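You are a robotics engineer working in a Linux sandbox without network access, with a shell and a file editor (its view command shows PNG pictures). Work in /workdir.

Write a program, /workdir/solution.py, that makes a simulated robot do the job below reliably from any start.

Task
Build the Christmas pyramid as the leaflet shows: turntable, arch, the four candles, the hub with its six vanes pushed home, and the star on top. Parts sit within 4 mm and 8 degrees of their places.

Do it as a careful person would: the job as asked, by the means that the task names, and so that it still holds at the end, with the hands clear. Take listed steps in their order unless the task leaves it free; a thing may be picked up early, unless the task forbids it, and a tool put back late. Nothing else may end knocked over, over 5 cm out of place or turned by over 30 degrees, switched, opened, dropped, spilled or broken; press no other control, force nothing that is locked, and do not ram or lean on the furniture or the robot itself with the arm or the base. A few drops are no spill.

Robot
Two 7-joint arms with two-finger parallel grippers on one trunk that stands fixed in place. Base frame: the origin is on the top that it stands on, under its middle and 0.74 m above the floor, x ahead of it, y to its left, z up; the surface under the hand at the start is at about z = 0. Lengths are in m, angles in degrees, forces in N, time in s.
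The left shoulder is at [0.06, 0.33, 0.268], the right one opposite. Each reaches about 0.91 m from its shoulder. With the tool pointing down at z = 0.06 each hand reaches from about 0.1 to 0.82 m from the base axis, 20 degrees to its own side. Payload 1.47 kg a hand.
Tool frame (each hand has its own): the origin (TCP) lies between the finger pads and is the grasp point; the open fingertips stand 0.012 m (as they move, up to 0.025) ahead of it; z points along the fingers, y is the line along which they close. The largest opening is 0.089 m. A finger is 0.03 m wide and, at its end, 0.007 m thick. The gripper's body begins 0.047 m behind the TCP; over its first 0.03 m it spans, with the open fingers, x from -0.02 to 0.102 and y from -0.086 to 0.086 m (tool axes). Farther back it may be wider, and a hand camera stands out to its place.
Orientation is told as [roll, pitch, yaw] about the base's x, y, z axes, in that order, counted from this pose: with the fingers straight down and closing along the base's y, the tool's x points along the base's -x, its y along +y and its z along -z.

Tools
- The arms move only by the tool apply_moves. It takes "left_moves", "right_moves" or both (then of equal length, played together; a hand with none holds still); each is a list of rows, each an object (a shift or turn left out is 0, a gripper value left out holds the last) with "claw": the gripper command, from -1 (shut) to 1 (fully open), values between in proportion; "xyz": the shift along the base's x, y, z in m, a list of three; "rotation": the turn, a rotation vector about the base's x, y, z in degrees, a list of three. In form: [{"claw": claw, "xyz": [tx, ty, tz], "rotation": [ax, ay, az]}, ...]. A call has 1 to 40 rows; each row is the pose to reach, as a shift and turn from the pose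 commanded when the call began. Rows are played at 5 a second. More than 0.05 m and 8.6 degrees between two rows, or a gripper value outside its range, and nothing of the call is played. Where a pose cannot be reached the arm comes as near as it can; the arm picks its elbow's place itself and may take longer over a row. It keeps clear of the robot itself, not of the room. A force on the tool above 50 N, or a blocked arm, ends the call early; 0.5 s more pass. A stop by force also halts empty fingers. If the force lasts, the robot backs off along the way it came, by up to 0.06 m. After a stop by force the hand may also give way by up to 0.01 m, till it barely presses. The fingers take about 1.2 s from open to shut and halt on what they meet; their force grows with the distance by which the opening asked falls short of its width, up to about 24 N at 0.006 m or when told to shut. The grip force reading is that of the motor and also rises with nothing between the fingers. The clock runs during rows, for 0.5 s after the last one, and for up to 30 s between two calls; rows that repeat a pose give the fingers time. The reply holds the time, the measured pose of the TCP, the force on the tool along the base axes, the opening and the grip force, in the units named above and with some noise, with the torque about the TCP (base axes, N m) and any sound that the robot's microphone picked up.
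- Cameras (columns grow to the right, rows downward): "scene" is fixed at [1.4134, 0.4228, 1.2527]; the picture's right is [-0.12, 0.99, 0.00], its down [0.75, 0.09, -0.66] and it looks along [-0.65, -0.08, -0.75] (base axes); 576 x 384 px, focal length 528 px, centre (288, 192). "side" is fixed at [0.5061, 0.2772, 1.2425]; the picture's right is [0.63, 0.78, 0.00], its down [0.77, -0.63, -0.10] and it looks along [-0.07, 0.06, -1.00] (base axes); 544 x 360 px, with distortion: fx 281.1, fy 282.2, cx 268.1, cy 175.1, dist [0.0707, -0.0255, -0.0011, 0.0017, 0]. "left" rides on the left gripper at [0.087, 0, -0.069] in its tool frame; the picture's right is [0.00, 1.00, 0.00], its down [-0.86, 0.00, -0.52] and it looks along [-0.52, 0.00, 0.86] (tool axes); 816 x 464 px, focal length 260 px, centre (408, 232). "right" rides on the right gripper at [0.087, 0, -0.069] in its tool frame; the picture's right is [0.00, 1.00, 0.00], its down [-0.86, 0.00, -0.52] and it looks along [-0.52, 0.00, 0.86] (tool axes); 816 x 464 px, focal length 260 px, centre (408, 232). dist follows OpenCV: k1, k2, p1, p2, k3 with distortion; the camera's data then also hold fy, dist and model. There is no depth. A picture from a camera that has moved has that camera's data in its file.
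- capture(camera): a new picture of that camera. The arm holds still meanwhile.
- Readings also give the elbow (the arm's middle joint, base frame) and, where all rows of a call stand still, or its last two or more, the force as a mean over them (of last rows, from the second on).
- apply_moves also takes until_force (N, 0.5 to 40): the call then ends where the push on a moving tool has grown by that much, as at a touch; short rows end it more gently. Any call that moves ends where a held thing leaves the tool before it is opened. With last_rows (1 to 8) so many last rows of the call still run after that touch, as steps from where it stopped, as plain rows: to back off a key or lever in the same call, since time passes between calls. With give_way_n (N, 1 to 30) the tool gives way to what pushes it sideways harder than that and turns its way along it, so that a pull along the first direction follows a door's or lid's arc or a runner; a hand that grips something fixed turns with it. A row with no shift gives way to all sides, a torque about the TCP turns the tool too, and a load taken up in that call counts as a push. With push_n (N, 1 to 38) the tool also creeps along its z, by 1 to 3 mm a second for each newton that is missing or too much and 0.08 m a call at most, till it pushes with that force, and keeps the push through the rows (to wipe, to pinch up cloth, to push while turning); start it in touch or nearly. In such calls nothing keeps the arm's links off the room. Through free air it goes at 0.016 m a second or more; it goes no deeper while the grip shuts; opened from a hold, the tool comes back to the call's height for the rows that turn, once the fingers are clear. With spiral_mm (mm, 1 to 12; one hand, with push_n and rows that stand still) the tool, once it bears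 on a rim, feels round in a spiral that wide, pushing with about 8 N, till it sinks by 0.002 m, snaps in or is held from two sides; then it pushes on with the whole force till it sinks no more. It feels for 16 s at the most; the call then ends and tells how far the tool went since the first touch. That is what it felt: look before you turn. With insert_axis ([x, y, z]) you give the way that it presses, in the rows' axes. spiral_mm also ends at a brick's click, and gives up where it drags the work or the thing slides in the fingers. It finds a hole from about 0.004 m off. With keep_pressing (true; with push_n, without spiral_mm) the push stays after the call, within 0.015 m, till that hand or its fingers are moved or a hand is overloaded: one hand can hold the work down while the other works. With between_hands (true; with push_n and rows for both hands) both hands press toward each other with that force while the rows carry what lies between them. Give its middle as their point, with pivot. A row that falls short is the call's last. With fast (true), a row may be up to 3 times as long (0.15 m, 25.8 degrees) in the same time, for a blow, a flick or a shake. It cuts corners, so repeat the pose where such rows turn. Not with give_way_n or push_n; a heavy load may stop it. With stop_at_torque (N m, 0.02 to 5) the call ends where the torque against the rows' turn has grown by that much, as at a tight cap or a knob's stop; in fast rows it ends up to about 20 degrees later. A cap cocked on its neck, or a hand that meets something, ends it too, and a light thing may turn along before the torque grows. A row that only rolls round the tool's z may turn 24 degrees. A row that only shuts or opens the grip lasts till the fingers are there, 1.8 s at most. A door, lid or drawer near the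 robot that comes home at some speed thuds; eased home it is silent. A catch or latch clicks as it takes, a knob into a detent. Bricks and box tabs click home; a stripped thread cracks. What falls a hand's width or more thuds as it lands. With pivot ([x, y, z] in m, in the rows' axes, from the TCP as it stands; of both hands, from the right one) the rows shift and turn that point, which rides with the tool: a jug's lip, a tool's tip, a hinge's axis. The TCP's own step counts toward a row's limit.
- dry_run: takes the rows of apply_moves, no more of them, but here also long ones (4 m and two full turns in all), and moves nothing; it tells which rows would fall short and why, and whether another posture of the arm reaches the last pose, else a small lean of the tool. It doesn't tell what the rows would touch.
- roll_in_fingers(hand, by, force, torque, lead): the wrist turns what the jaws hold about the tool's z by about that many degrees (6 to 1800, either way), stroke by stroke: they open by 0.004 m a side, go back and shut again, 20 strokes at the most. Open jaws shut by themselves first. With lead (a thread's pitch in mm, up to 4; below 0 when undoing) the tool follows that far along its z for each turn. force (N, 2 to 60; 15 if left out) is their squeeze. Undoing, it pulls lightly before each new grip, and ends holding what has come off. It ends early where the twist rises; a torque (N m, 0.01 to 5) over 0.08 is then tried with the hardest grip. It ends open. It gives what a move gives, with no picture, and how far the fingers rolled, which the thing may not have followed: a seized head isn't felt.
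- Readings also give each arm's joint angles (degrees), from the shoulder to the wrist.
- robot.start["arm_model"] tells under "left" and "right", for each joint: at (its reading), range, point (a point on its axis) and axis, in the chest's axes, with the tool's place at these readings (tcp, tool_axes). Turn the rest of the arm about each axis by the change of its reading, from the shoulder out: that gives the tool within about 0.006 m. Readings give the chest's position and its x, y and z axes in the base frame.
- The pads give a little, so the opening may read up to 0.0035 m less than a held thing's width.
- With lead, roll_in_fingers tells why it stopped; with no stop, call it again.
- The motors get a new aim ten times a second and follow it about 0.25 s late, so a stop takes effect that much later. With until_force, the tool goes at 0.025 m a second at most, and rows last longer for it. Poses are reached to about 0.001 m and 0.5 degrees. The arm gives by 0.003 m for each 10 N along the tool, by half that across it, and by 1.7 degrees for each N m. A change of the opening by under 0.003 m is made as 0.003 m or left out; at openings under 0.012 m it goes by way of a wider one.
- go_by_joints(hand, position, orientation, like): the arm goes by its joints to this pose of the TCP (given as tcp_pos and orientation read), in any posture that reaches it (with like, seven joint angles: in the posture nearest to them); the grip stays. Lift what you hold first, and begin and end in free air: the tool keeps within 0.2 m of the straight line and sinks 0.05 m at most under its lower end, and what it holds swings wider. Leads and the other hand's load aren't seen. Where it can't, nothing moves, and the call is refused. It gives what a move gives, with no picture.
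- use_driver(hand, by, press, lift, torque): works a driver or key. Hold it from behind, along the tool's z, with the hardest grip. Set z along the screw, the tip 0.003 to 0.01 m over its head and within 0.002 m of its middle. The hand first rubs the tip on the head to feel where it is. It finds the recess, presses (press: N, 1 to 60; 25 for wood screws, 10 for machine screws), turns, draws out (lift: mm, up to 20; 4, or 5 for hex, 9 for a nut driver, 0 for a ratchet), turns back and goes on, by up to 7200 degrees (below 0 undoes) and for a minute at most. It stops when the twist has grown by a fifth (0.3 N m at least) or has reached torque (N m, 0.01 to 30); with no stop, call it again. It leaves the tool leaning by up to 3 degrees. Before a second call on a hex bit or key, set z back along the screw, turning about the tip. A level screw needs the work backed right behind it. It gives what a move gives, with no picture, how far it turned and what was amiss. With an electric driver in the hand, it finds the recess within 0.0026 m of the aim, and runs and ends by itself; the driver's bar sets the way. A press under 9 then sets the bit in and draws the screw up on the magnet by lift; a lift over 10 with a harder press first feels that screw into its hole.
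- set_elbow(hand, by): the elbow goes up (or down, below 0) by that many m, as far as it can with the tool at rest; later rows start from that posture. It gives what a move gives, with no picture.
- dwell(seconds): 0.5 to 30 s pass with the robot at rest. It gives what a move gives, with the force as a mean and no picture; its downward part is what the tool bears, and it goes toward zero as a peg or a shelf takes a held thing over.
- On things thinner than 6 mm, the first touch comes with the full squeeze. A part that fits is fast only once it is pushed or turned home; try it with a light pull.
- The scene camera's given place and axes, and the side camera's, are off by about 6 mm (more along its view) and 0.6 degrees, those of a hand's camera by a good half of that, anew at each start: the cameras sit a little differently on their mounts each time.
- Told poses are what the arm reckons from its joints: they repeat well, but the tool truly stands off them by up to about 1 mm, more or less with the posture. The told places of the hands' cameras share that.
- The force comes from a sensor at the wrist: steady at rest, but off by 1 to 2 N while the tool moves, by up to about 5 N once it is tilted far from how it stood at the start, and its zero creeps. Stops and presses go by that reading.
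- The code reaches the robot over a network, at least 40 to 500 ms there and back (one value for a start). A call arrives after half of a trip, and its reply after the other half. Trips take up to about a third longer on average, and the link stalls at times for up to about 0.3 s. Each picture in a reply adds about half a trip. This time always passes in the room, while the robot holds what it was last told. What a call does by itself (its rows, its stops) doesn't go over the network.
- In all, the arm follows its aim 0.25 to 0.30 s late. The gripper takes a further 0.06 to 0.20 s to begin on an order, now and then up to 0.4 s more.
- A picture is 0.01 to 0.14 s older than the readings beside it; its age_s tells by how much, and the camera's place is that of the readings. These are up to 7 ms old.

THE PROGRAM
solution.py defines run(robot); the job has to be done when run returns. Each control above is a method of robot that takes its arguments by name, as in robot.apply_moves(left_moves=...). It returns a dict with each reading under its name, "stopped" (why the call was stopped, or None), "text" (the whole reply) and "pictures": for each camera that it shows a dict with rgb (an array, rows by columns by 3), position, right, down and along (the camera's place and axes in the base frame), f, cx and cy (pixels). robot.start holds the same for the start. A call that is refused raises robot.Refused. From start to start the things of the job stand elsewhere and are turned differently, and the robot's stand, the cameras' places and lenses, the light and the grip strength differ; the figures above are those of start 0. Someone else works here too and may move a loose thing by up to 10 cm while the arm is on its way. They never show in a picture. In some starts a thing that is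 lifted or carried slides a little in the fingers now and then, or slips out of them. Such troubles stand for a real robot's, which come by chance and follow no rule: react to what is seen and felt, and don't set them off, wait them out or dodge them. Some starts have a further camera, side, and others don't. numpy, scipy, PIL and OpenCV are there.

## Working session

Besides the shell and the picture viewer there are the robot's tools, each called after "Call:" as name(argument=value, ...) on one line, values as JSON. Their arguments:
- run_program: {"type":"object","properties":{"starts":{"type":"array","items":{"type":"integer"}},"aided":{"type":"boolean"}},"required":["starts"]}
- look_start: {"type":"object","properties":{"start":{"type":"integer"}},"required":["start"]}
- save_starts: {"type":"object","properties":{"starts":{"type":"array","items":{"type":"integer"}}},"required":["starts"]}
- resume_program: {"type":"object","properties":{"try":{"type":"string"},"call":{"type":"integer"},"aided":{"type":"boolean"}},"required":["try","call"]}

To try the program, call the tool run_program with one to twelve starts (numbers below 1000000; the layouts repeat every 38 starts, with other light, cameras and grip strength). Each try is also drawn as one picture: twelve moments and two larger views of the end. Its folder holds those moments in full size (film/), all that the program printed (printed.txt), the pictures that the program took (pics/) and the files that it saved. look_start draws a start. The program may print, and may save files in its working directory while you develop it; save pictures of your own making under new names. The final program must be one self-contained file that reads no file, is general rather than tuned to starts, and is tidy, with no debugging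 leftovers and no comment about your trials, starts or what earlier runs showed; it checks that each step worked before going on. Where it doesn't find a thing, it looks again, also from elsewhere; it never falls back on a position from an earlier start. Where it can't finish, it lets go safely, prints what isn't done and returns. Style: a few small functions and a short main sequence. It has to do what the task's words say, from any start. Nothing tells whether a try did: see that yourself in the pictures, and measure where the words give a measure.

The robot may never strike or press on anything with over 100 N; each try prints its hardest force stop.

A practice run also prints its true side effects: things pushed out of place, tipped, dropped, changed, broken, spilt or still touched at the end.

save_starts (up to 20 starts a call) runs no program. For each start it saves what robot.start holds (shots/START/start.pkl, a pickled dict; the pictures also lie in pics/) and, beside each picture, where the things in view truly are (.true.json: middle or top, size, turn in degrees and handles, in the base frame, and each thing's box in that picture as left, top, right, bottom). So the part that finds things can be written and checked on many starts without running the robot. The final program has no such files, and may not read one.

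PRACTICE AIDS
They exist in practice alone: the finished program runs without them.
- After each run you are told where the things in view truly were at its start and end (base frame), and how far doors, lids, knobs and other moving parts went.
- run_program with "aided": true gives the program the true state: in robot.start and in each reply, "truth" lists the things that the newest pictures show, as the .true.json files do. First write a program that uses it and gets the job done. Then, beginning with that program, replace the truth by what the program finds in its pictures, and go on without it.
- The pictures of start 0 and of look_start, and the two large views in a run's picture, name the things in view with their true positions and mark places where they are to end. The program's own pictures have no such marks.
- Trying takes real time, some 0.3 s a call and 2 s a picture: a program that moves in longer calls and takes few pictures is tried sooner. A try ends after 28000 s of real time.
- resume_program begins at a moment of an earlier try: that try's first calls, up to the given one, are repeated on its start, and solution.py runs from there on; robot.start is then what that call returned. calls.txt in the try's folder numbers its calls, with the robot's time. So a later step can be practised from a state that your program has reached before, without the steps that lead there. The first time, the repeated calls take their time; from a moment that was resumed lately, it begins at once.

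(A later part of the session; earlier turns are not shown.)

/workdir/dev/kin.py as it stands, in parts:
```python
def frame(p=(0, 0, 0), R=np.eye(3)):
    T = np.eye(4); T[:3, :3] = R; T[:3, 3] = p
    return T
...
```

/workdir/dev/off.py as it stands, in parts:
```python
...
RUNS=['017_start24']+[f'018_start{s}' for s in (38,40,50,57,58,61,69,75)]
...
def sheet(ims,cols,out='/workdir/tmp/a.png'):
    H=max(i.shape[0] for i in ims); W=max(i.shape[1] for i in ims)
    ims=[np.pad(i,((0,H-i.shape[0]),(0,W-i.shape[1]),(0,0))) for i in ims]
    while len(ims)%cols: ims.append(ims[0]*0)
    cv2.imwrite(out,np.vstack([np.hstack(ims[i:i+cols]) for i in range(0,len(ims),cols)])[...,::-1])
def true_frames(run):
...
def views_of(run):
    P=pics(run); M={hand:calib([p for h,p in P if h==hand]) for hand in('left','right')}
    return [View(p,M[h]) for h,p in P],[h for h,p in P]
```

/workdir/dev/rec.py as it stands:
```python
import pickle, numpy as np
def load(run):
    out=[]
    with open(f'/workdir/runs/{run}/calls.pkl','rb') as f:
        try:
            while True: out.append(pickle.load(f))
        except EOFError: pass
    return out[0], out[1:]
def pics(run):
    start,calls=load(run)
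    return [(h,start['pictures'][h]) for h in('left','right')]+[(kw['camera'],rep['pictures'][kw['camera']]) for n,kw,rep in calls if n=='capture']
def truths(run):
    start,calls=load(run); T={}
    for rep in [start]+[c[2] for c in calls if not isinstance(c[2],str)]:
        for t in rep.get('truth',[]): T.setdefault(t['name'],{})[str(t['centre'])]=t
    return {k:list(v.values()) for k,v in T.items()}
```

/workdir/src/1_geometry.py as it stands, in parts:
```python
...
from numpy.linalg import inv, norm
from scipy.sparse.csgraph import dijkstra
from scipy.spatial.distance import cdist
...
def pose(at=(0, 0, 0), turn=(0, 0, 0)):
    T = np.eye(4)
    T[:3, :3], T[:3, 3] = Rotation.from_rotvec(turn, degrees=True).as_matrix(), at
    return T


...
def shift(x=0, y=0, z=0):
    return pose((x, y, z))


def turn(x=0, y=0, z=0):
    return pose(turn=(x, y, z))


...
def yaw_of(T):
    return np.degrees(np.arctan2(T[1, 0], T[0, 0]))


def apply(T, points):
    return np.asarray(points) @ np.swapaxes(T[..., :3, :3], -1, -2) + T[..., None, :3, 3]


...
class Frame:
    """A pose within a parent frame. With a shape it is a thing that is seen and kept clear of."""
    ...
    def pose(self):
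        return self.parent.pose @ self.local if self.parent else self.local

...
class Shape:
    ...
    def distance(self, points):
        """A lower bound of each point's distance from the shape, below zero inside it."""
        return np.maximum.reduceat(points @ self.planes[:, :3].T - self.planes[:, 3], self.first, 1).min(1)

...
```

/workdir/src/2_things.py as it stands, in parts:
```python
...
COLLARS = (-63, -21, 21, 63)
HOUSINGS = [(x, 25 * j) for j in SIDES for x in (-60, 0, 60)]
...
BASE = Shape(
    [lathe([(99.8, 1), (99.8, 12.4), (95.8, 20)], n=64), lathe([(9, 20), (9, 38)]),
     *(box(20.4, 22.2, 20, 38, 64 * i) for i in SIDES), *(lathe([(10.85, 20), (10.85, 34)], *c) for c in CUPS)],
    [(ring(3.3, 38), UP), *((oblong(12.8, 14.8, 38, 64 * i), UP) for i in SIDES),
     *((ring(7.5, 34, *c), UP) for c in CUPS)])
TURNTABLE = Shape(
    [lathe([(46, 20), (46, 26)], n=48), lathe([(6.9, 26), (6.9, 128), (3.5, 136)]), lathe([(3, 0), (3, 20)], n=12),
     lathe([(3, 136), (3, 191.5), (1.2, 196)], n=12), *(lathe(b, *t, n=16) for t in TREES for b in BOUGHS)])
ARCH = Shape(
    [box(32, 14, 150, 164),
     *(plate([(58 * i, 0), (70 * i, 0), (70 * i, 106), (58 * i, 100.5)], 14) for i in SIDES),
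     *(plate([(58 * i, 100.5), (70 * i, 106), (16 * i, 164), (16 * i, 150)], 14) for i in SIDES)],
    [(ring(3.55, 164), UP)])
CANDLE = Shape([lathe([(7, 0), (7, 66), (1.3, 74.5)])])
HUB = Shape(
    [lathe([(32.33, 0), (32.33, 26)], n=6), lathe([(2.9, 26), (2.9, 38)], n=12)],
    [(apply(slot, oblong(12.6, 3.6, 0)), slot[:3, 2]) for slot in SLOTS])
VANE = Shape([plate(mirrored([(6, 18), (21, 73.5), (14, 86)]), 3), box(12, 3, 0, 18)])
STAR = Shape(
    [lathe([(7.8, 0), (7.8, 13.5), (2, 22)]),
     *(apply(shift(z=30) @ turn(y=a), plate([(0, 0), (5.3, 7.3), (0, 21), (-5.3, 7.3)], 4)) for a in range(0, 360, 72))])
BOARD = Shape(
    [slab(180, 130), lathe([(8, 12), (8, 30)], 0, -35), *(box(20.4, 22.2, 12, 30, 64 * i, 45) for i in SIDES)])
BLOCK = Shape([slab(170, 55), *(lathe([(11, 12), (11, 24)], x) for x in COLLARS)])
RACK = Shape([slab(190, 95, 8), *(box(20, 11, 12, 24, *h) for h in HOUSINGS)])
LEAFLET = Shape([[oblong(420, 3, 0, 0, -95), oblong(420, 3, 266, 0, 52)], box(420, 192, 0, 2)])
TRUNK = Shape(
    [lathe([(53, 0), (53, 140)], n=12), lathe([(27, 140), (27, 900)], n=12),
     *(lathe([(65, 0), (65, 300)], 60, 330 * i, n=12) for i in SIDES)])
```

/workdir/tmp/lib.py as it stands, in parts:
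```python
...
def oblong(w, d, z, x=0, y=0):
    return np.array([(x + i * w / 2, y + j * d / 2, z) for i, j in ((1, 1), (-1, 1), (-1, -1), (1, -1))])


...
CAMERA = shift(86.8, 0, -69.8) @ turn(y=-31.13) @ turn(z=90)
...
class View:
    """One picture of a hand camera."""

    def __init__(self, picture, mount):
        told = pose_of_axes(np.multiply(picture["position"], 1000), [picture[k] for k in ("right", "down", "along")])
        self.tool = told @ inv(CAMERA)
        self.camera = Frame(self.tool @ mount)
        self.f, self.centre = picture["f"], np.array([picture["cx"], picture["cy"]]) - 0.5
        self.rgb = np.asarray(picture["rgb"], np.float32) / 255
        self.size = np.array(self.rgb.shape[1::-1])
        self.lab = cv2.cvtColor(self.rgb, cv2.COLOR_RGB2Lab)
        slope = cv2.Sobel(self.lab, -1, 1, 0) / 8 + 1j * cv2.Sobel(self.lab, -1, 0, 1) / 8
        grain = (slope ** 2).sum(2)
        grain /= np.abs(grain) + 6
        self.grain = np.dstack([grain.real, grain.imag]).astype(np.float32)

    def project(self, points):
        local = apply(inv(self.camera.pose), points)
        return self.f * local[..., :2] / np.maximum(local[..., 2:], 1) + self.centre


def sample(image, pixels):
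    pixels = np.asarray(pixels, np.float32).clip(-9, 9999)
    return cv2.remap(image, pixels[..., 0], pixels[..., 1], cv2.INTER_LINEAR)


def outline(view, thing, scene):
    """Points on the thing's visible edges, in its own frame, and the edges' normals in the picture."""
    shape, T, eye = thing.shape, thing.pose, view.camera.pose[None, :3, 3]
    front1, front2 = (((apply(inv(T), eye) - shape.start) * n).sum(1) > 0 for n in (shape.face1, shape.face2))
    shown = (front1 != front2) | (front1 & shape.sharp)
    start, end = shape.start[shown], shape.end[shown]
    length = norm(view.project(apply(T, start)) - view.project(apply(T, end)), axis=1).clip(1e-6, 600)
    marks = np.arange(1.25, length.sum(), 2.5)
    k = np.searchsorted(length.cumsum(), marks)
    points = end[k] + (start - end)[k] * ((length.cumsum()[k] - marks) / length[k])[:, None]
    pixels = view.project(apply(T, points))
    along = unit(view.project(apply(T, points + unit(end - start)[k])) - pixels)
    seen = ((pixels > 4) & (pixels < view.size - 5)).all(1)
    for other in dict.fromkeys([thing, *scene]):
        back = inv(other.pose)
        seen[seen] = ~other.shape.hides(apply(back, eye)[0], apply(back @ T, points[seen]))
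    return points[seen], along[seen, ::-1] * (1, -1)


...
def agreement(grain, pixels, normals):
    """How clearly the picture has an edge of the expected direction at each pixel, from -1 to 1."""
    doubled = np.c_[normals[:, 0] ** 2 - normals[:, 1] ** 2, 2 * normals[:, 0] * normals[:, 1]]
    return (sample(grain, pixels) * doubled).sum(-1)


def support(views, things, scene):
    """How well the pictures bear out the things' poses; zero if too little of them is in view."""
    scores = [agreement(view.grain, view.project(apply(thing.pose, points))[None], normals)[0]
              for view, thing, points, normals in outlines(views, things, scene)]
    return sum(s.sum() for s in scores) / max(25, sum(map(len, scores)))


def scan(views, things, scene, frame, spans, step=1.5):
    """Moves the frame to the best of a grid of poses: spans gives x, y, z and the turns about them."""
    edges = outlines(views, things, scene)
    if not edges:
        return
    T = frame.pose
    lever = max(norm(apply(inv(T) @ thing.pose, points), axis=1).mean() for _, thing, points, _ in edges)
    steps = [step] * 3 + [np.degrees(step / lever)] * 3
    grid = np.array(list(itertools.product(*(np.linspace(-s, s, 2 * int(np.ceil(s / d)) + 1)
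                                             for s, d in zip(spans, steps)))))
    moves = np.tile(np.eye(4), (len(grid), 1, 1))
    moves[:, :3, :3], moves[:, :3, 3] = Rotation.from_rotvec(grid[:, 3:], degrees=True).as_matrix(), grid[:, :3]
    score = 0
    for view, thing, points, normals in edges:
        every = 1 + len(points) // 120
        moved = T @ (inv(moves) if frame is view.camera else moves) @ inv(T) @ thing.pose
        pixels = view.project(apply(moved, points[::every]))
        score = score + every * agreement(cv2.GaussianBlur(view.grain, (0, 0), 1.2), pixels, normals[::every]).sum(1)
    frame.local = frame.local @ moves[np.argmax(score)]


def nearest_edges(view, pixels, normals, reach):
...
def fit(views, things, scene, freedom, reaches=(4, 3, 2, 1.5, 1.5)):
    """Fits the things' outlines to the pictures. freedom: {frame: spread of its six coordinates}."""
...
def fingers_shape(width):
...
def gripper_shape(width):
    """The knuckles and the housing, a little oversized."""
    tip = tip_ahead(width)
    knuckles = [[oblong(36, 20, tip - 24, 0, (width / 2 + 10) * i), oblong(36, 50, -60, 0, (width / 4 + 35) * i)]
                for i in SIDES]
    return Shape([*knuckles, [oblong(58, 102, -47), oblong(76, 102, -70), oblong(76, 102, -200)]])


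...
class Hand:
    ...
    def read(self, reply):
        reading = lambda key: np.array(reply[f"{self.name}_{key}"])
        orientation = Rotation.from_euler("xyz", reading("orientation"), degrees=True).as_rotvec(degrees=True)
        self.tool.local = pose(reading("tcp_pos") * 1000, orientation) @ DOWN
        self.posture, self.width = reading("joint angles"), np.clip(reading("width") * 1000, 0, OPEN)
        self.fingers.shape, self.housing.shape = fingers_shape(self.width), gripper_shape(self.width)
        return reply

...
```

```bash
cd /workdir && python - <<'E'
p='src/3_sight.py'; s=open(p).read()
s=s.replace('''    """One picture of a hand camera."""

    def __init__(self, picture, mount):''','''    """One picture of a hand camera, and the parts of the robot that stood in its way."""

    def __init__(self, picture, mount, robot_parts=()):''')
s=s.replace('''        self.camera = Frame(self.tool @ mount)
''','''        self.camera = Frame(self.tool @ mount)
        self.robot_parts = [Frame(part.pose, shape=part.shape) for part in robot_parts]
''')
s=s.replace("for other in dict.fromkeys([thing, *scene]):","for other in dict.fromkeys([thing, *scene, *view.robot_parts]):")
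s=s.rstrip('\n')+'''


def tint(rgb, colour):
    """How surely each pixel has the colour, from 0 to 1."""
    r, g, b = np.log(cv2.GaussianBlur(rgb, (0, 0), 0.7) + 0.05).transpose(2, 0, 1)
    red = r - g - np.maximum(g - b, 0) - 0.2
    lead = {"red": red, "wood": np.min([r - b - 0.25, r - g + 0.06, -red], 0),
            "white": np.min([0.25 - np.abs(r - b), r - g + 0.1, g + 1], 0)}[colour]
    return np.clip(lead / 0.08 + 0.5, 0, 1)


def colour_share(views, scene, colour, points):
    """The share of the views that show the colour at each point, leaving out what the scene covers."""
    total = 0
    for view in views:
        free = np.ones(view.rgb.shape[:2], np.float32)
        for thing in [*scene, *view.robot_parts]:
            for solid in thing.shape.solids:
                corners = view.project(apply(thing.pose, solid.reshape(-1, 3))).clip(-9999, 9999)
                cv2.fillConvexPoly(free, cv2.convexHull(corners.astype(np.int32)), 0)
        free = cv2.erode(free, np.ones((3, 3)))
        image = np.dstack([tint(view.rgb, colour) * free, free])
        total = total + np.array([sample(image, view.project(layer)) for layer in points])
    return total[..., 0] / (total[..., 1] + 0.3)


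def guesses(views, scene, shape, rest, centre, span, count=4):
    """The likeliest poses for a shape that rests so: where its colour fills it and ends beside it."""
    colour, period, heights = LOOKS[shape]
    step = np.clip(shape.radius / 30, 2, 6)
    heights = np.add(heights, rest[2, 3])

    def layers(reach):
        across = step * np.arange(-(reach // step), reach // step + 1)
        return np.stack(np.meshgrid(heights, across, across, indexing="ij"), -1)[..., [1, 2, 0]]

    places, probes = layers(span) + (*centre[:2], 0), layers(shape.radius + 6 * step)
    share = colour_share(views, scene, colour, places).astype(np.float32)
    yaws, scores = np.arange(0, period, np.degrees(2 * step / shape.radius)), []
    for yaw in yaws:
        gap = shape.distance(apply(inv(turn(z=yaw) @ rest), probes.reshape(-1, 3))).reshape(probes.shape[:3]) / step
        inside, beside = (m / m.sum((1, 2), keepdims=True).clip(1) for m in (gap < 0.3, (gap > 1.5) & (gap < 4.5)))
        scores.append(np.mean([cv2.filter2D(layer, -1, kernel, borderType=cv2.BORDER_CONSTANT)
                               for layer, kernel in zip(share, inside - beside)], 0))
    scores = np.array(scores)
    peaks = np.argwhere((scores == maximum_filter(scores, (len(yaws) // 3 + 1, 9, 9), mode="wrap")) & (scores > 0.1))
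    peaks = sorted(peaks, key=lambda peak: -scores[tuple(peak)])[:count]
    return [(shift(*places[0, i, j, :2]) @ turn(z=yaws[k]) @ rest,scores[k,i,j]) for k, i, j in peaks]

'''
open(p,'w').write(s)
p='src/2_things.py'; s=open(p).read()
s=s.rstrip('\n')+'''

LOOKS = {  # colour, turn after which it looks the same, heights at which it has that colour
    BASE: ("wood", 180, [16]), TURNTABLE: ("wood", 120, [24, 95, 120]), HUB: ("red", 60, [8, 22]),
    STAR: ("wood", 180, [4, 12, 30]), BOARD: ("wood", 360, [10]), BLOCK: ("wood", 180, [10]),
    RACK: ("wood", 180, [10]), LEAFLET: ("white", 360, [1, 60, 140, 220])}


'''
open(p,'w').write(s)
p='src/1_geometry.py'; s=open(p).read()
s=s.replace("from scipy.sparse.csgraph","from scipy.ndimage import maximum_filter\nfrom scipy.sparse.csgraph")
open(p,'w').write(s)
p='dev/off.py'; s=open(p).read()
s=s.replace("return [View(p,M[h]) for h,p in P]","tl=lambda p:View(p,CAMERA).tool\n    return [View(p,M[h],[Frame(tl(p),shape=fingers_shape(88.7)),Frame(tl(p),shape=gripper_shape(88.7))]) for h,p in P]")
open(p,'w').write(s)
E
cat src/[1-4]*.py > tmp/lib.py
cat > tmp/t4.py <<'E'
import sys; sys.path.insert(0,'/workdir/dev')
from off import *
for run in RUNS[int(sys.argv[1]):int(sys.argv[2])]:
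    V,H=views_of(run); T=true_frames(run)
    vs=[f for k,f in T.items() if 'vane' in k]
    c=np.mean([f.pose[:3,3] for f in vs],0)
    T['rack']=Frame(shift(c[0],c[1])@turn(z=yaw_of(vs[0].pose)+90),shape=RACK)
    scene=[Frame(shape=TRUNK)]
    print(run)
    for name,shape,kids in (('pyramid base0',BASE,[]),('leaflet0',LEAFLET,[]),('rack',RACK,[(shift(*h,12),VANE) for h in HOUSINGS]),('candle block0',BLOCK,[(shift(x,0,12),CANDLE) for x in COLLARS]),('parts board0',BOARD,[(shift(0,45,12),ARCH)]),('pyramid turntable0',TURNTABLE,[]),('pyramid hub0',HUB,[]),('pyramid star0',STAR,[])):
        f=Frame(shape=shape); group=[f]+[Frame(l,f,s) for l,s in kids]; t=time.time()
        G=[g for z in((0,12) if shape is TURNTABLE else (0,)) for g in guesses(V,scene,shape,shift(z=z),(380,250),550)]; t1=time.time()
        out=[]
        for g,sc in G:
            f.local=g; step=np.clip(shape.radius/30,2,6)
            scan(V,group,scene+group,f,(2*step,2*step,0,0,0,np.degrees(3*step/shape.radius)),step*.75)
            fit(V,group,scene+group,{f:(3,3,.5,.01,.01,3)})
            out.append((support(V,group,scene+group),sc,f.local))
        out.sort(key=lambda o:-o[0]); f.local=out[0][2]; scene+=group
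        tr=T[name].pose if name in T else np.eye(4); per=LOOKS[shape][1]
        print(f'  {name:20s} err',(f.pose-tr)[:3,3],round((yaw_of(f.pose)-yaw_of(tr)+per/2)%per-per/2,1),' '.join(f'{a:.2f}/{b:.2f}({norm((c-tr)[:2,3]):.0f})' for a,b,c in out),f'{t1-t:.1f}+{time.time()-t1:.1f}s',flush=True)
E
export OMP_NUM_THREADS=1 OPENBLAS_NUM_THREADS=1; (python tmp/t4.py 0 2 > tmp/o1.txt 2>&1 &  python tmp/t4.py 2 4 > tmp/o2.txt 2>&1; wait); cat tmp/o1.txt tmp/o2.txt
```

```text
017_start24
  pyramid base0        err [ 0.42  0.68 -1.68] 0.5 0.63/0.87(1) 0.36/0.87(1) 0.35/0.87(1) 0.35/0.87(1) 0.5+0.6s
  leaflet0             err [ 1.06 -1.67  1.91] 0.5 0.69/0.23(2) 0.04/0.24(384) 0.03/0.21(95) 0.01/0.26(20) 1.9+0.3s
  rack                 err [ 0.41  1.32 -0.78] -0.3 0.50/0.73(1) 0.20/0.55(487) 0.17/0.57(493) 0.00/0.49(622) 0.4+1.9s
  candle block0        err [ 1.69  0.37 -0.98] -0.3 0.66/0.65(2) 0.11/0.50(498) 0.01/0.47(410) 0.01/0.48(789) 0.7+1.5s
  parts board0         err [-0.66  0.96 -1.95] 0.2 0.62/0.82(1) 0.33/0.82(1) 0.01/0.42(625) -0.01/0.42(626) 0.7+1.0s
  pyramid turntable0   err [ 2.35 -0.49 -1.35] -36.9 0.40/0.60(2) 0.39/0.60(3) 0.29/0.50(12) 0.28/0.49(10) 0.03/0.44(923) 0.02/0.43(999) 0.01/0.43(936) 0.01/0.42(876) 3.0+1.2s
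  pyramid hub0         err [-0.25 -0.34 -2.51] 1.0 0.73/0.59(0) 0.5+0.1s
  pyramid star0        err [ 1.92 -0.4   0.01] -0.1 0.38/0.60(2) 0.07/0.49(1124) 0.03/0.51(943) 0.01/0.49(428) 1.2+0.3s
018_start38
  pyramid base0        err [-0.93 -0.   -1.  ] -0.0 0.75/0.92(1) 0.41/0.92(1) 0.40/0.92(1) 0.09/0.52(238) 0.4+0.5s
  leaflet0             err [-39.87 -58.54   2.54] 0.3 0.22/0.30(71) 0.04/0.24(86) 0.03/0.25(544) 0.02/0.20(635) 1.8+0.4s
  rack                 err [-1.83  0.85 -0.53] -0.2 0.58/0.76(2) 0.22/0.47(529) 0.18/0.48(549) 0.13/0.47(509) 0.4+1.7s
  candle block0        err [-0.05  0.3  -1.31] 0.4 0.75/0.65(0) 0.17/0.46(404) 0.10/0.49(946) 0.01/0.48(362) 0.7+1.4s
  parts board0         err [-0.76  0.2   0.12] -0.3 0.68/0.65(1) 0.35/0.66(1) 0.33/0.52(35) 0.22/0.52(35) 0.7+0.9s
  pyramid turntable0   err [-0.42  0.47 -0.03] -51.3 0.46/0.52(1) 0.45/0.50(1) 0.32/0.47(6) 0.10/0.42(858) 0.10/0.40(859) 0.10/0.32(823) 0.08/0.32(32) 0.03/0.37(1062) 2.7+1.1s
  pyramid hub0         err [-0.16  0.19 -1.41] -0.1 0.80/0.66(0) 0.5+0.1s
  pyramid star0        err [ 0.21  0.25 -0.08] 1.4 0.51/0.63(0) 0.07/0.41(257) 0.01/0.45(826) 0.00/0.50(334) 1.1+0.3s
018_start40
  pyramid base0        err [ 0.11 -0.13 -0.46] 0.2 0.66/0.91(0) 0.38/0.91(0) 0.37/0.91(0) 0.07/0.60(274) 0.5+0.6s
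  leaflet0             err [-26.47 -30.99   0.72] 0.0 0.18/0.30(41) 0.14/0.24(31) 0.03/0.25(540) 0.03/0.22(630) 1.9+0.3s
  rack                 err [ 3.42  0.72 -1.44] -0.1 0.51/0.68(3) 0.24/0.60(578) 0.15/0.51(592) 0.10/0.49(632) 0.4+1.7s
  candle block0        err [ 0.74  0.75 -1.73] -0.3 0.57/0.56(1) 0.09/0.51(461) 0.02/0.47(371) 0.01/0.47(785) 0.7+1.5s
  parts board0         err [ 0.46 -0.86 -0.44] 0.2 0.69/0.79(1) 0.36/0.79(1) 0.18/0.52(37) 0.16/0.52(35) 0.7+0.9s
  pyramid turntable0   err [ 367.78 -425.71   11.99] -20.9 0.08/0.37(563) 0.06/0.38(549) 0.06/0.37(559) 0.05/0.33(479) 0.04/0.38(554) 0.02/0.30(538) -0.01/0.42(772) -0.01/0.42(760) 2.9+1.5s
  pyramid hub0         err [ 1.62 -1.45 -1.95] 0.6 0.77/0.70(2) 0.6+0.1s
  pyramid star0        err [1.99 0.54 0.14] 4.2 0.35/0.53(2) 0.09/0.52(1194) 0.02/0.40(1193) 0.00/0.52(410) 1.2+0.3s
018_start50
  pyramid base0        err [-0.32 -0.    0.09] -0.1 0.72/0.91(0) 0.41/0.91(0) 0.39/0.90(0) 0.11/0.55(269) 0.4+0.6s
  leaflet0             err [ 0.83 -0.02  2.11] 0.0 0.77/0.27(1) 0.44/0.25(7) 0.15/0.23(382) 0.05/0.23(318) 1.9+0.4s
  rack                 err [-1.29  0.09 -0.08] -0.0 0.59/0.73(1) 0.16/0.48(537) 0.10/0.49(592) -0.00/0.47(602) 0.4+1.6s
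  candle block0        err [ 0.97 -0.42 -0.4 ] -0.5 0.72/0.67(1) 0.10/0.51(420) 0.09/0.47(995) 0.01/0.48(350) 0.7+1.4s
  parts board0         err [ 0.9   0.45 -0.93] 0.6 0.52/0.66(1) 0.29/0.66(1) 0.03/0.47(721) 0.02/0.47(711) 0.7+0.9s
  pyramid turntable0   err [ 674.23 -261.48   -0.07] -37.0 0.06/0.34(723) 0.06/0.34(728) 0.05/0.34(825) 0.03/0.35(762) 0.03/0.35(758) 0.01/0.35(761) 0.01/0.34(997) 0.01/0.35(764) 2.8+1.5s
  pyramid hub0         err [-0.89  0.35  0.44] -0.2 0.76/0.67(1) 0.5+0.1s
  pyramid star0        err [-0.44  1.1  -0.47] -0.2 0.50/0.63(1) 0.05/0.49(1019) 0.01/0.52(538) -0.02/0.52(909) 1.2+0.3s
```

```bash
cd /workdir && cat > tmp/t5.py <<'E'
import sys; sys.path.insert(0,'/workdir/dev')
from off import *
import lib
old=lib.tint
def tint2(rgb,c):
    if c!='green': return old(rgb,c)
    r, g, b = np.log(cv2.GaussianBlur(rgb, (0, 0), 0.7) + 0.05).transpose(2, 0, 1)
    return np.clip(np.minimum(g-r-0.1,0.45-g+b)/0.08+.5,0,1)
lib.tint=tint2
ims=[]
for run in RUNS[1:4]:
    V,H=views_of(run); T=true_frames(run)
    ax=np.arange(-550,551,4.)
    for col,z in(('green',0),('white',1),('white',100),('wood',24),('wood',110)):
        P=np.stack(np.meshgrid([z],ax+380,ax+250,indexing='ij'),-1)[...,[1,2,0]]
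        s=colour_share(V,[Frame(shape=TRUNK)],col,P)[0]
        im=cv2.cvtColor((s*255).astype(np.uint8),cv2.COLOR_GRAY2RGB)
        q=apply(T['leaflet0'].pose,oblong(420,192,0))[:,:2]; q=((q-(380,250)+550)/4)[:,::-1]
        cv2.polylines(im,[q.astype(np.int32)],True,(255,0,0),1)
        q=((T['pyramid turntable0'].pose[:2,3]-(380,250)+550)/4)[::-1].astype(int); cv2.circle(im,tuple(map(int,q)),14,(0,255,0),1)
        ims.append(cv2.resize(im,None,fx=1.15,fy=1.15))
sheet(ims,5)
E
python tmp/t5.py
```

```text
(no output)
```

View /workdir/tmp/a.png

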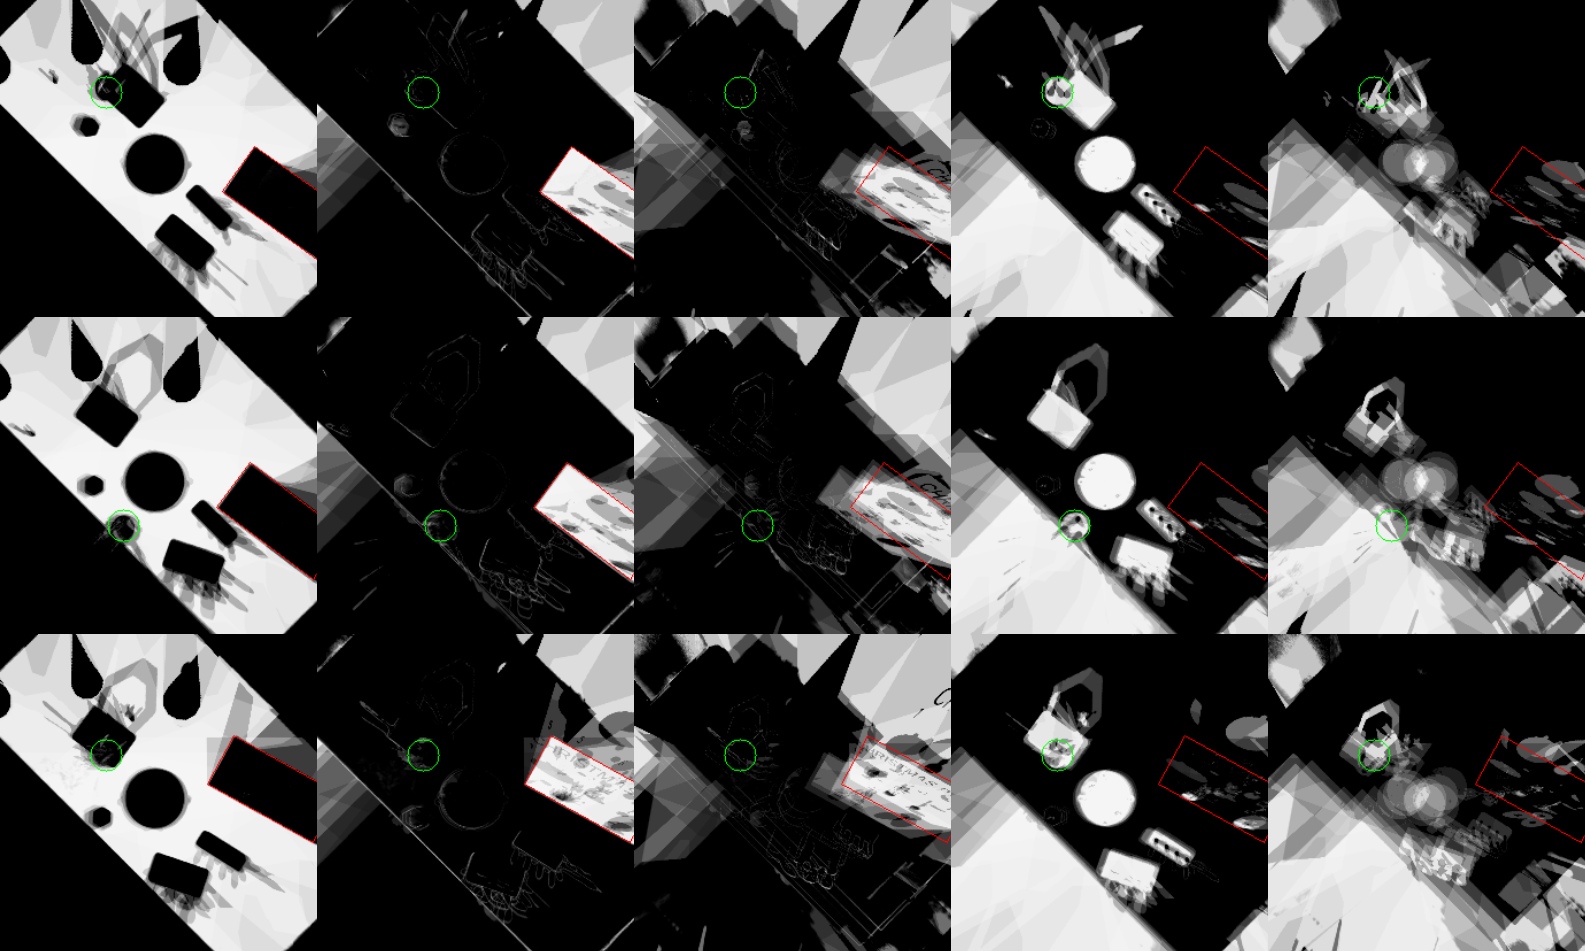

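```bash
cd /workdir && python - <<'E'
p='src/3_sight.py'; s=open(p).read()
i=s.index('def guesses(')
s=s[:i]+'''def layers(xs, ys, heights):
    return np.stack(np.meshgrid(heights, xs, ys, indexing="ij"), -1)[..., [1, 2, 0]]


def table_outline(views):
    """The corners of the green table top."""
    places = layers(np.arange(-100, 1000, 8), np.arange(-600, 1100, 8), [0])
    green = colour_share(views, [], "green", places)[0] > 0.6
    return cv2.convexHull(places[0, binary_opening(green, iterations=2), :2].astype(np.float32))[:, 0]


def guesses(views, scene, table, shape, rest):
    """Likely poses on the table for a shape that rests so: where its colour fills it and ends beside it."""
    colour, period, heights = LOOKS[shape]
    step, heights = np.clip(shape.radius / 30, 2, 6), np.add(heights, rest[2, 3])
    places = layers(*(np.arange(c.min(), c.max(), step) for c in table.T), heights)
    across = step * np.arange(-(shape.radius // step) - 5, shape.radius // step + 6)
    probes = layers(across, across, heights)
    share = colour_share(views, scene, colour, places).astype(np.float32)
    stride = int(np.ceil(np.radians(period / 12) * shape.radius / step / 3))
    yaws, scores = np.arange(0, period, period / 12 / stride), []
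    for yaw in yaws:
        gap = shape.distance(apply(inv(turn(z=yaw) @ rest), probes.reshape(-1, 3))).reshape(probes.shape[:3]) / step
        inside, beside = (m / m.sum((1, 2), keepdims=True).clip(1) for m in (gap < 0.3, (gap > 1.5) & (gap < 4.5)))
        scores.append(np.mean([cv2.filter2D(layer, -1, kernel, borderType=cv2.BORDER_CONSTANT)
                               for layer, kernel in zip(share, inside - beside)], 0))
    scores = np.array(scores)
    best = scores.max(0) * cv2.fillConvexPoly(0 * share[0], ((table - table.min(0)) / step).astype(np.int32)[:, ::-1], 1)
    peaks = np.argwhere((best == maximum_filter(best, 9)) & (best > max(0.1, 0.7 * best.max())))
    return [shift(*places[0, i, j, :2]) @ turn(z=yaws[k]) @ rest
            for i, j in sorted(peaks, key=lambda peak: -best[tuple(peak)])[:4]
            for k in range(scores[:, i, j].argmax() % stride, len(yaws), stride) if scores[k, i, j] > 0.85 * best[i, j]]

'''
s=s.replace('''"white": np.min([0.25 - np.abs(r - b), r - g + 0.1, g + 1], 0)}[colour]''','''"white": np.min([0.25 - np.abs(r - b), r - g + 0.1, g + 1.4], 0),
            "green": np.minimum(g - r - 0.1, 0.45 - g + b)}[colour]''')
s=s.replace('''    if not edges:
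        return
    T = frame.pose''','''    if not edges:
        return 0
    T = frame.pose''')
s=s.replace('''    frame.local = frame.local @ moves[np.argmax(score)]
''','''    frame.local = frame.local @ moves[np.argmax(score)]
    return score.max() / max(25, sum(len(edge[2]) for edge in edges))
''')
s=s.replace("agreement(cv2.GaussianBlur(view.grain, (0, 0), 1.2), pixels","agreement(view.soft_grain, pixels")
s=s.replace('''        self.grain = np.dstack([grain.real, grain.imag]).astype(np.float32)
''','''        self.grain = np.dstack([grain.real, grain.imag]).astype(np.float32)
        self.soft_grain = cv2.GaussianBlur(self.grain, (0, 0), 1.2)
''')
open(p,'w').write(s)
p='src/2_things.py'; s=open(p).read()
s=s.replace("[1, 60, 140, 220]","[1]")
open(p,'w').write(s)
p='src/1_geometry.py'; s=open(p).read()
s=s.replace("import maximum_filter","import binary_opening, maximum_filter")
open(p,'w').write(s)
E
cat src/[1-4]*.py > tmp/lib.py
cat > tmp/t4.py <<'E'
import sys; sys.path.insert(0,'/workdir/dev')
from off import *
for run in RUNS[int(sys.argv[1]):int(sys.argv[2])]:
    V,H=views_of(run); T=true_frames(run)
    vs=[f for k,f in T.items() if 'vane' in k]
    c=np.mean([f.pose[:3,3] for f in vs],0)
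    T['rack']=Frame(shift(c[0],c[1])@turn(z=yaw_of(vs[0].pose)+90),shape=RACK)
    scene=[Frame(shape=TRUNK)]; table=table_outline(V)
    print(run,cv2.minAreaRect(table))
    for name,shape,kids in (('pyramid base0',BASE,[]),('leaflet0',LEAFLET,[]),('rack',RACK,[(shift(*h,12),VANE) for h in HOUSINGS]),('candle block0',BLOCK,[(shift(x,0,12),CANDLE) for x in COLLARS]),('parts board0',BOARD,[(shift(0,45,12),ARCH)]),('pyramid turntable0',TURNTABLE,[]),('pyramid hub0',HUB,[]),('pyramid star0',STAR,[])):
        f=Frame(shape=shape); group=[f]+[Frame(l,f,s) for l,s in kids]; t=time.time()
        G=[g for z in((0,12) if shape is TURNTABLE else (0,)) for g in guesses(V,scene,table,shape,shift(z=z))]; t1=time.time()
        out=[]; per=LOOKS[shape][1]
        for g in G:
            f.local=g; step=np.clip(shape.radius/30,2,6)
            sc=scan(V,group,scene+group,f,(2*step,2*step,0,0,0,per/24),step*.75)
            out.append((sc,f.local))
        out.sort(key=lambda o:-o[0]); f.local=out[0][1]; 
        fit(V,group,scene+group,{f:(3,3,.1,.01,.01,3)}); sup=support(V,group,scene+group)
        scene+=group
        tr=T[name].pose if name in T else np.eye(4)
        print(f'  {name:20s} err',(f.pose-tr)[:3,3],round((yaw_of(f.pose)-yaw_of(tr)+per/2)%per-per/2,1),f'sup {sup:.2f} n={len(out)}',' '.join(f'{a:.2f}({norm((c-tr)[:2,3]):.0f})' for a,c in out[:2]+[o for o in out if norm((o[1]-tr)[:2,3])>15][:1]),f'{t1-t:.1f}+{time.time()-t1:.1f}s',flush=True)
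E
export OMP_NUM_THREADS=1 OPENBLAS_NUM_THREADS=1; (python tmp/t4.py 0 4 > tmp/o1.txt 2>&1 &  python tmp/t4.py 4 9 > tmp/o2.txt 2>&1; wait); cat tmp/o1.txt tmp/o2.txt
```

```text
017_start24 ((303.9999694824219, 335.99993896484375), (1385.92919921875, 729.7341918945312), 45.0)
  pyramid base0        err [ 1.15 -0.1  -0.19] -0.2 sup 0.63 n=12 0.54(1) 0.48(1) 0.5+0.6s
  leaflet0             err [-0.37  1.3   0.11] 0.9 sup 0.73 n=8 0.61(4) 0.35(4) 0.25(164) 0.4+0.5s
  rack                 err [ 0.44  1.15 -0.03] -0.2 sup 0.49 n=3 0.44(1) 0.17(484) 0.17(484) 0.3+0.7s
  candle block0        err [ 1.58 -0.1  -0.09] -0.3 sup 0.65 n=1 0.56(1) 0.5+0.4s
  parts board0         err [ 0.43  0.6  -0.18] 1.1 sup 0.60 n=2 0.51(1) 0.27(1) 0.5+0.4s
  pyramid turntable0   err [ 2.26 -0.41 -0.07] 0.8 sup 0.51 n=24 0.42(3) 0.42(1) 2.2+0.7s
  pyramid hub0         err [ 0.5   0.07 -0.03] -0.2 sup 0.65 n=12 0.58(0) 0.58(0) 0.6+0.3s
  pyramid star0        err [ 1.66 -0.48  0.  ] 4.2 sup 0.40 n=7 0.29(2) 0.28(2) 1.2+0.2s
018_start38 ((299.99993896484375, 339.9999694824219), (1385.92919921875, 741.0479125976562), 45.0)
  pyramid base0        err [-0.95 -0.13 -0.47] -0.0 sup 0.74 n=12 0.60(1) 0.53(1) 0.5+0.6s
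  leaflet0             err [0.69 0.18 0.1 ] 0.1 sup 0.77 n=2 0.60(2) 0.33(2) 0.4+0.2s
  rack                 err [-2.07  0.86 -0.06] -0.2 sup 0.57 n=1 0.48(1) 0.3+0.5s
  candle block0        err [-0.26 -0.04 -0.22] 0.5 sup 0.74 n=2 0.61(1) 0.15(405) 0.15(405) 0.5+0.5s
  parts board0         err [-0.81  0.21  0.02] -0.3 sup 0.68 n=2 0.56(1) 0.30(1) 0.6+0.4s
  pyramid turntable0   err [-0.29  0.52 -0.  ] 0.7 sup 0.67 n=20 0.51(1) 0.48(2) 2.0+0.6s
  pyramid hub0         err [-0.04  0.95 -0.17] -0.0 sup 0.78 n=12 0.65(1) 0.65(1) 0.6+0.4s
  pyramid star0        err [ 0.25  0.26 -0.  ] 1.3 sup 0.51 n=5 0.37(1) 0.33(0) 1.2+0.1s
018_start40 ((299.9999694824219, 335.9999694824219), (1380.2724609375, 735.3910522460938), 45.0)
  pyramid base0        err [ 0.08 -0.06 -0.13] 0.1 sup 0.66 n=12 0.55(1) 0.49(1) 0.5+0.6s
  leaflet0             err [-0.9   1.02  0.1 ] 0.4 sup 0.64 n=4 0.52(0) 0.27(4) 0.21(48) 0.4+0.4s
  rack                 err [ 1.63  0.69 -0.12] 0.8 sup 0.49 n=4 0.44(0) 0.20(572) 0.20(572) 0.3+0.8s
  candle block0        err [ 0.76  0.76 -0.17] -0.2 sup 0.56 n=4 0.49(1) 0.26(511) 0.26(511) 0.5+0.7s
  parts board0         err [ 0.7  -0.83 -0.03] 0.2 sup 0.69 n=2 0.57(2) 0.31(2) 0.5+0.4s
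  pyramid turntable0   err [-17.21 727.8   -0.  ] 10.6 sup 0.10 n=60 0.11(729) 0.11(710) 0.11(729) 2.0+1.9s
  pyramid hub0         err [ 1.01  0.34 -0.08] 0.5 sup 0.74 n=12 0.64(1) 0.63(1) 0.6+0.3s
  pyramid star0        err [ 3.02  0.7  -0.  ] -2.1 sup 0.36 n=12 0.31(1) 0.26(2) 1.2+0.3s
018_start50 ((301.9999694824219, 337.9999084472656), (1385.92919921875, 735.3909912109375), 45.0)
  pyramid base0        err [-0.32 -0.    0.04] -0.1 sup 0.72 n=12 0.60(1) 0.53(1) 0.5+0.6s
  leaflet0             err [0.64 0.19 0.46] 0.0 sup 0.76 n=6 0.54(3) 0.42(1) 0.26(48) 0.4+0.5s
  rack                 err [-1.33  0.1  -0.01] -0.0 sup 0.59 n=1 0.49(1) 0.3+0.4s
  candle block0        err [ 0.9  -0.46 -0.06] -0.5 sup 0.71 n=1 0.60(1) 0.5+0.4s
  parts board0         err [ 1.11  0.47 -0.08] 0.7 sup 0.52 n=2 0.44(2) 0.25(2) 0.5+0.4s
  pyramid turntable0   err [-50.62  47.06 -11.99] -17.9 sup 0.10 n=96 0.13(69) 0.13(1003) 0.13(69) 2.0+3.4s
  pyramid hub0         err [-0.78  0.15  0.05] -0.2 sup 0.77 n=12 0.63(1) 0.63(1) 0.7+0.3s
  pyramid star0        err [-0.08  1.2  -0.02] -0.1 sup 0.50 n=6 0.38(1) 0.33(1) 1.5+0.2s
018_start57 ((300.0, 336.0), (1391.586181640625, 735.3910522460938), 45.0)
  pyramid base0        err [-0.89  0.97 -0.59] -0.2 sup 0.65 n=12 0.53(1) 0.48(1) 0.5+0.6s
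  leaflet0             err [0.16 1.2  0.01] -0.0 sup 0.80 n=7 0.62(1) 0.44(1) 0.39(73) 0.4+0.5s
  rack                 err [-1.56  0.79 -0.16] -0.2 sup 0.54 n=2 0.45(2) 0.14(583) 0.14(583) 0.3+0.6s
  candle block0        err [-0.39  0.97 -0.23] -0.3 sup 0.60 n=2 0.54(1) 0.21(374) 0.21(374) 0.5+0.5s
  parts board0         err [ 0.59  1.41 -0.05] 0.5 sup 0.64 n=4 0.51(2) 0.31(2) 0.22(37) 0.5+0.6s
  pyramid turntable0   err [-0.18  0.47 -1.99] 0.3 sup 0.61 n=72 0.49(1) 0.47(1) 0.16(15) 2.1+2.3s
  pyramid hub0         err [ 0.29 -1.16 -0.05] 2.2 sup 0.71 n=12 0.63(1) 0.62(0) 0.6+0.3s
  pyramid star0        err [-0.24 -0.04 -0.01] -0.5 sup 0.47 n=3 0.37(0) 0.35(1) 1.2+0.1s
018_start58 ((300.0, 335.9999694824219), (1380.2724609375, 735.3909912109375), 45.0)
  pyramid base0        err [-0.39 -1.19  0.56] 0.1 sup 0.76 n=12 0.60(1) 0.52(1) 0.5+0.6s
  leaflet0             err [-0.44 -1.03  0.43] -0.5 sup 0.75 n=6 0.58(1) 0.35(1) 0.13(161) 0.3+0.4s
  rack                 err [-1.66  0.02  0.12] -0.0 sup 0.56 n=3 0.45(2) 0.19(546) 0.19(546) 0.3+0.7s
  candle block0        err [-0.38 -1.15  0.08] -0.6 sup 0.74 n=1 0.61(2) 0.5+0.4s
  parts board0         err [ 0.31 -0.64  0.09] 0.3 sup 0.69 n=2 0.57(1) 0.31(1) 0.6+0.4s
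  pyramid turntable0   err [ 0.14 -0.69 -0.05] 0.3 sup 0.69 n=24 0.53(1) 0.47(2) 2.0+0.7s
  pyramid hub0         err [-0.1   0.18  0.1 ] 0.4 sup 0.78 n=12 0.67(0) 0.67(0) 0.6+0.4s
  pyramid star0        err [ 0.52  0.05 -0.  ] -0.5 sup 0.50 n=4 0.34(1) 0.33(1) 1.2+0.1s
018_start61 ((309.9999694824219, 253.99996948242188), (1380.2724609375, 605.2833862304688), 45.0)
  pyramid base0        err [-0.58  0.39 -0.23] -0.2 sup 0.73 n=12 0.60(1) 0.53(1) 0.5+0.6s
  leaflet0             err [-54.1  -56.67   0.37] 0.3 sup 0.46 n=8 0.39(78) 0.35(18) 0.39(78) 0.4+0.7s
  rack                 err [-1.65  0.43 -0.28] 0.2 sup 0.53 n=3 0.44(2) 0.18(520) 0.18(520) 0.3+0.7s
  candle block0        err [-0.45  0.26 -0.31] 0.5 sup 0.70 n=3 0.59(2) 0.26(552) 0.26(552) 0.5+0.6s
  parts board0         err [-0.14  0.48 -0.17] -1.2 sup 0.70 n=2 0.56(2) 0.29(1) 0.5+0.4s
  pyramid turntable0   err [0.31 0.2  0.01] 0.2 sup 0.67 n=24 0.52(2) 0.50(2) 2.1+0.7s
  pyramid hub0         err [-1.3  -0.22 -0.01] 0.1 sup 0.79 n=12 0.66(0) 0.66(1) 0.5+0.3s
  pyramid star0        err [-1.14 -0.29  0.05] 1.3 sup 0.51 n=12 0.40(1) 0.38(1) 1.2+0.4s
018_start69 ((304.9425048828125, 334.8359680175781), (1387.9237060546875, 733.9230346679688), 45.335060119628906)
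  pyramid base0        err [ 0.6  -1.32  0.04] 0.3 sup 0.65 n=12 0.58(1) 0.50(1) 0.5+0.6s
  leaflet0             err [ 0.13 -1.96  0.49] -0.1 sup 0.77 n=7 0.54(3) 0.32(3) 0.15(134) 0.3+0.5s
  rack                 err [0.06 1.23 0.15] 0.3 sup 0.53 n=1 0.43(1) 0.3+0.5s
  candle block0        err [ 0.37 -0.5   0.07] 0.7 sup 0.70 n=2 0.59(1) 0.19(467) 0.19(467) 0.5+0.5s
  parts board0         err [ 2.48 -1.07 -0.06] 0.4 sup 0.63 n=2 0.51(2) 0.26(2) 0.5+0.4s
  pyramid turntable0   err [ 2.76 -0.75  0.05] -0.8 sup 0.61 n=72 0.49(2) 0.44(4) 0.14(481) 2.0+2.5s
  pyramid hub0         err [ 1.18 -1.81  0.01] -0.9 sup 0.66 n=12 0.60(1) 0.59(1) 0.6+0.4s
  pyramid star0        err [ 0.01 -2.17  0.02] 2.6 sup 0.41 n=6 0.32(2) 0.30(2) 1.2+0.2s
018_start75 ((301.9999694824219, 333.9999694824219), (1380.2724609375, 729.7341918945312), 45.0)
  pyramid base0        err [ 0.27  0.29 -0.04] -0.1 sup 0.69 n=12 0.59(1) 0.52(1) 0.5+0.6s
  leaflet0             err [1.22 1.53 0.28] 0.1 sup 0.70 n=2 0.59(3) 0.39(1) 0.4+0.2s
  rack                 err [ 0.77 -0.25 -0.03] -1.2 sup 0.57 n=2 0.47(1) 0.16(553) 0.16(553) 0.3+0.6s
  candle block0        err [ 1.22  0.07 -0.04] -0.4 sup 0.69 n=2 0.58(0) 0.13(412) 0.13(412) 0.5+0.5s
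  parts board0         err [ 1.28  0.77 -0.23] -0.7 sup 0.58 n=2 0.49(2) 0.28(2) 0.5+0.4s
  pyramid turntable0   err [-0.24  0.18 -0.16] -1.7 sup 0.53 n=87 0.42(1) 0.40(1) 0.13(29) 2.0+2.8s
  pyramid hub0         err [ 0.22 -0.33 -0.01] 3.5 sup 0.73 n=12 0.64(0) 0.62(0) 0.6+0.3s
  pyramid star0        err [ 0.1   0.86 -0.01] 0.2 sup 0.47 n=5 0.36(1) 0.33(1) 1.1+0.2s
```

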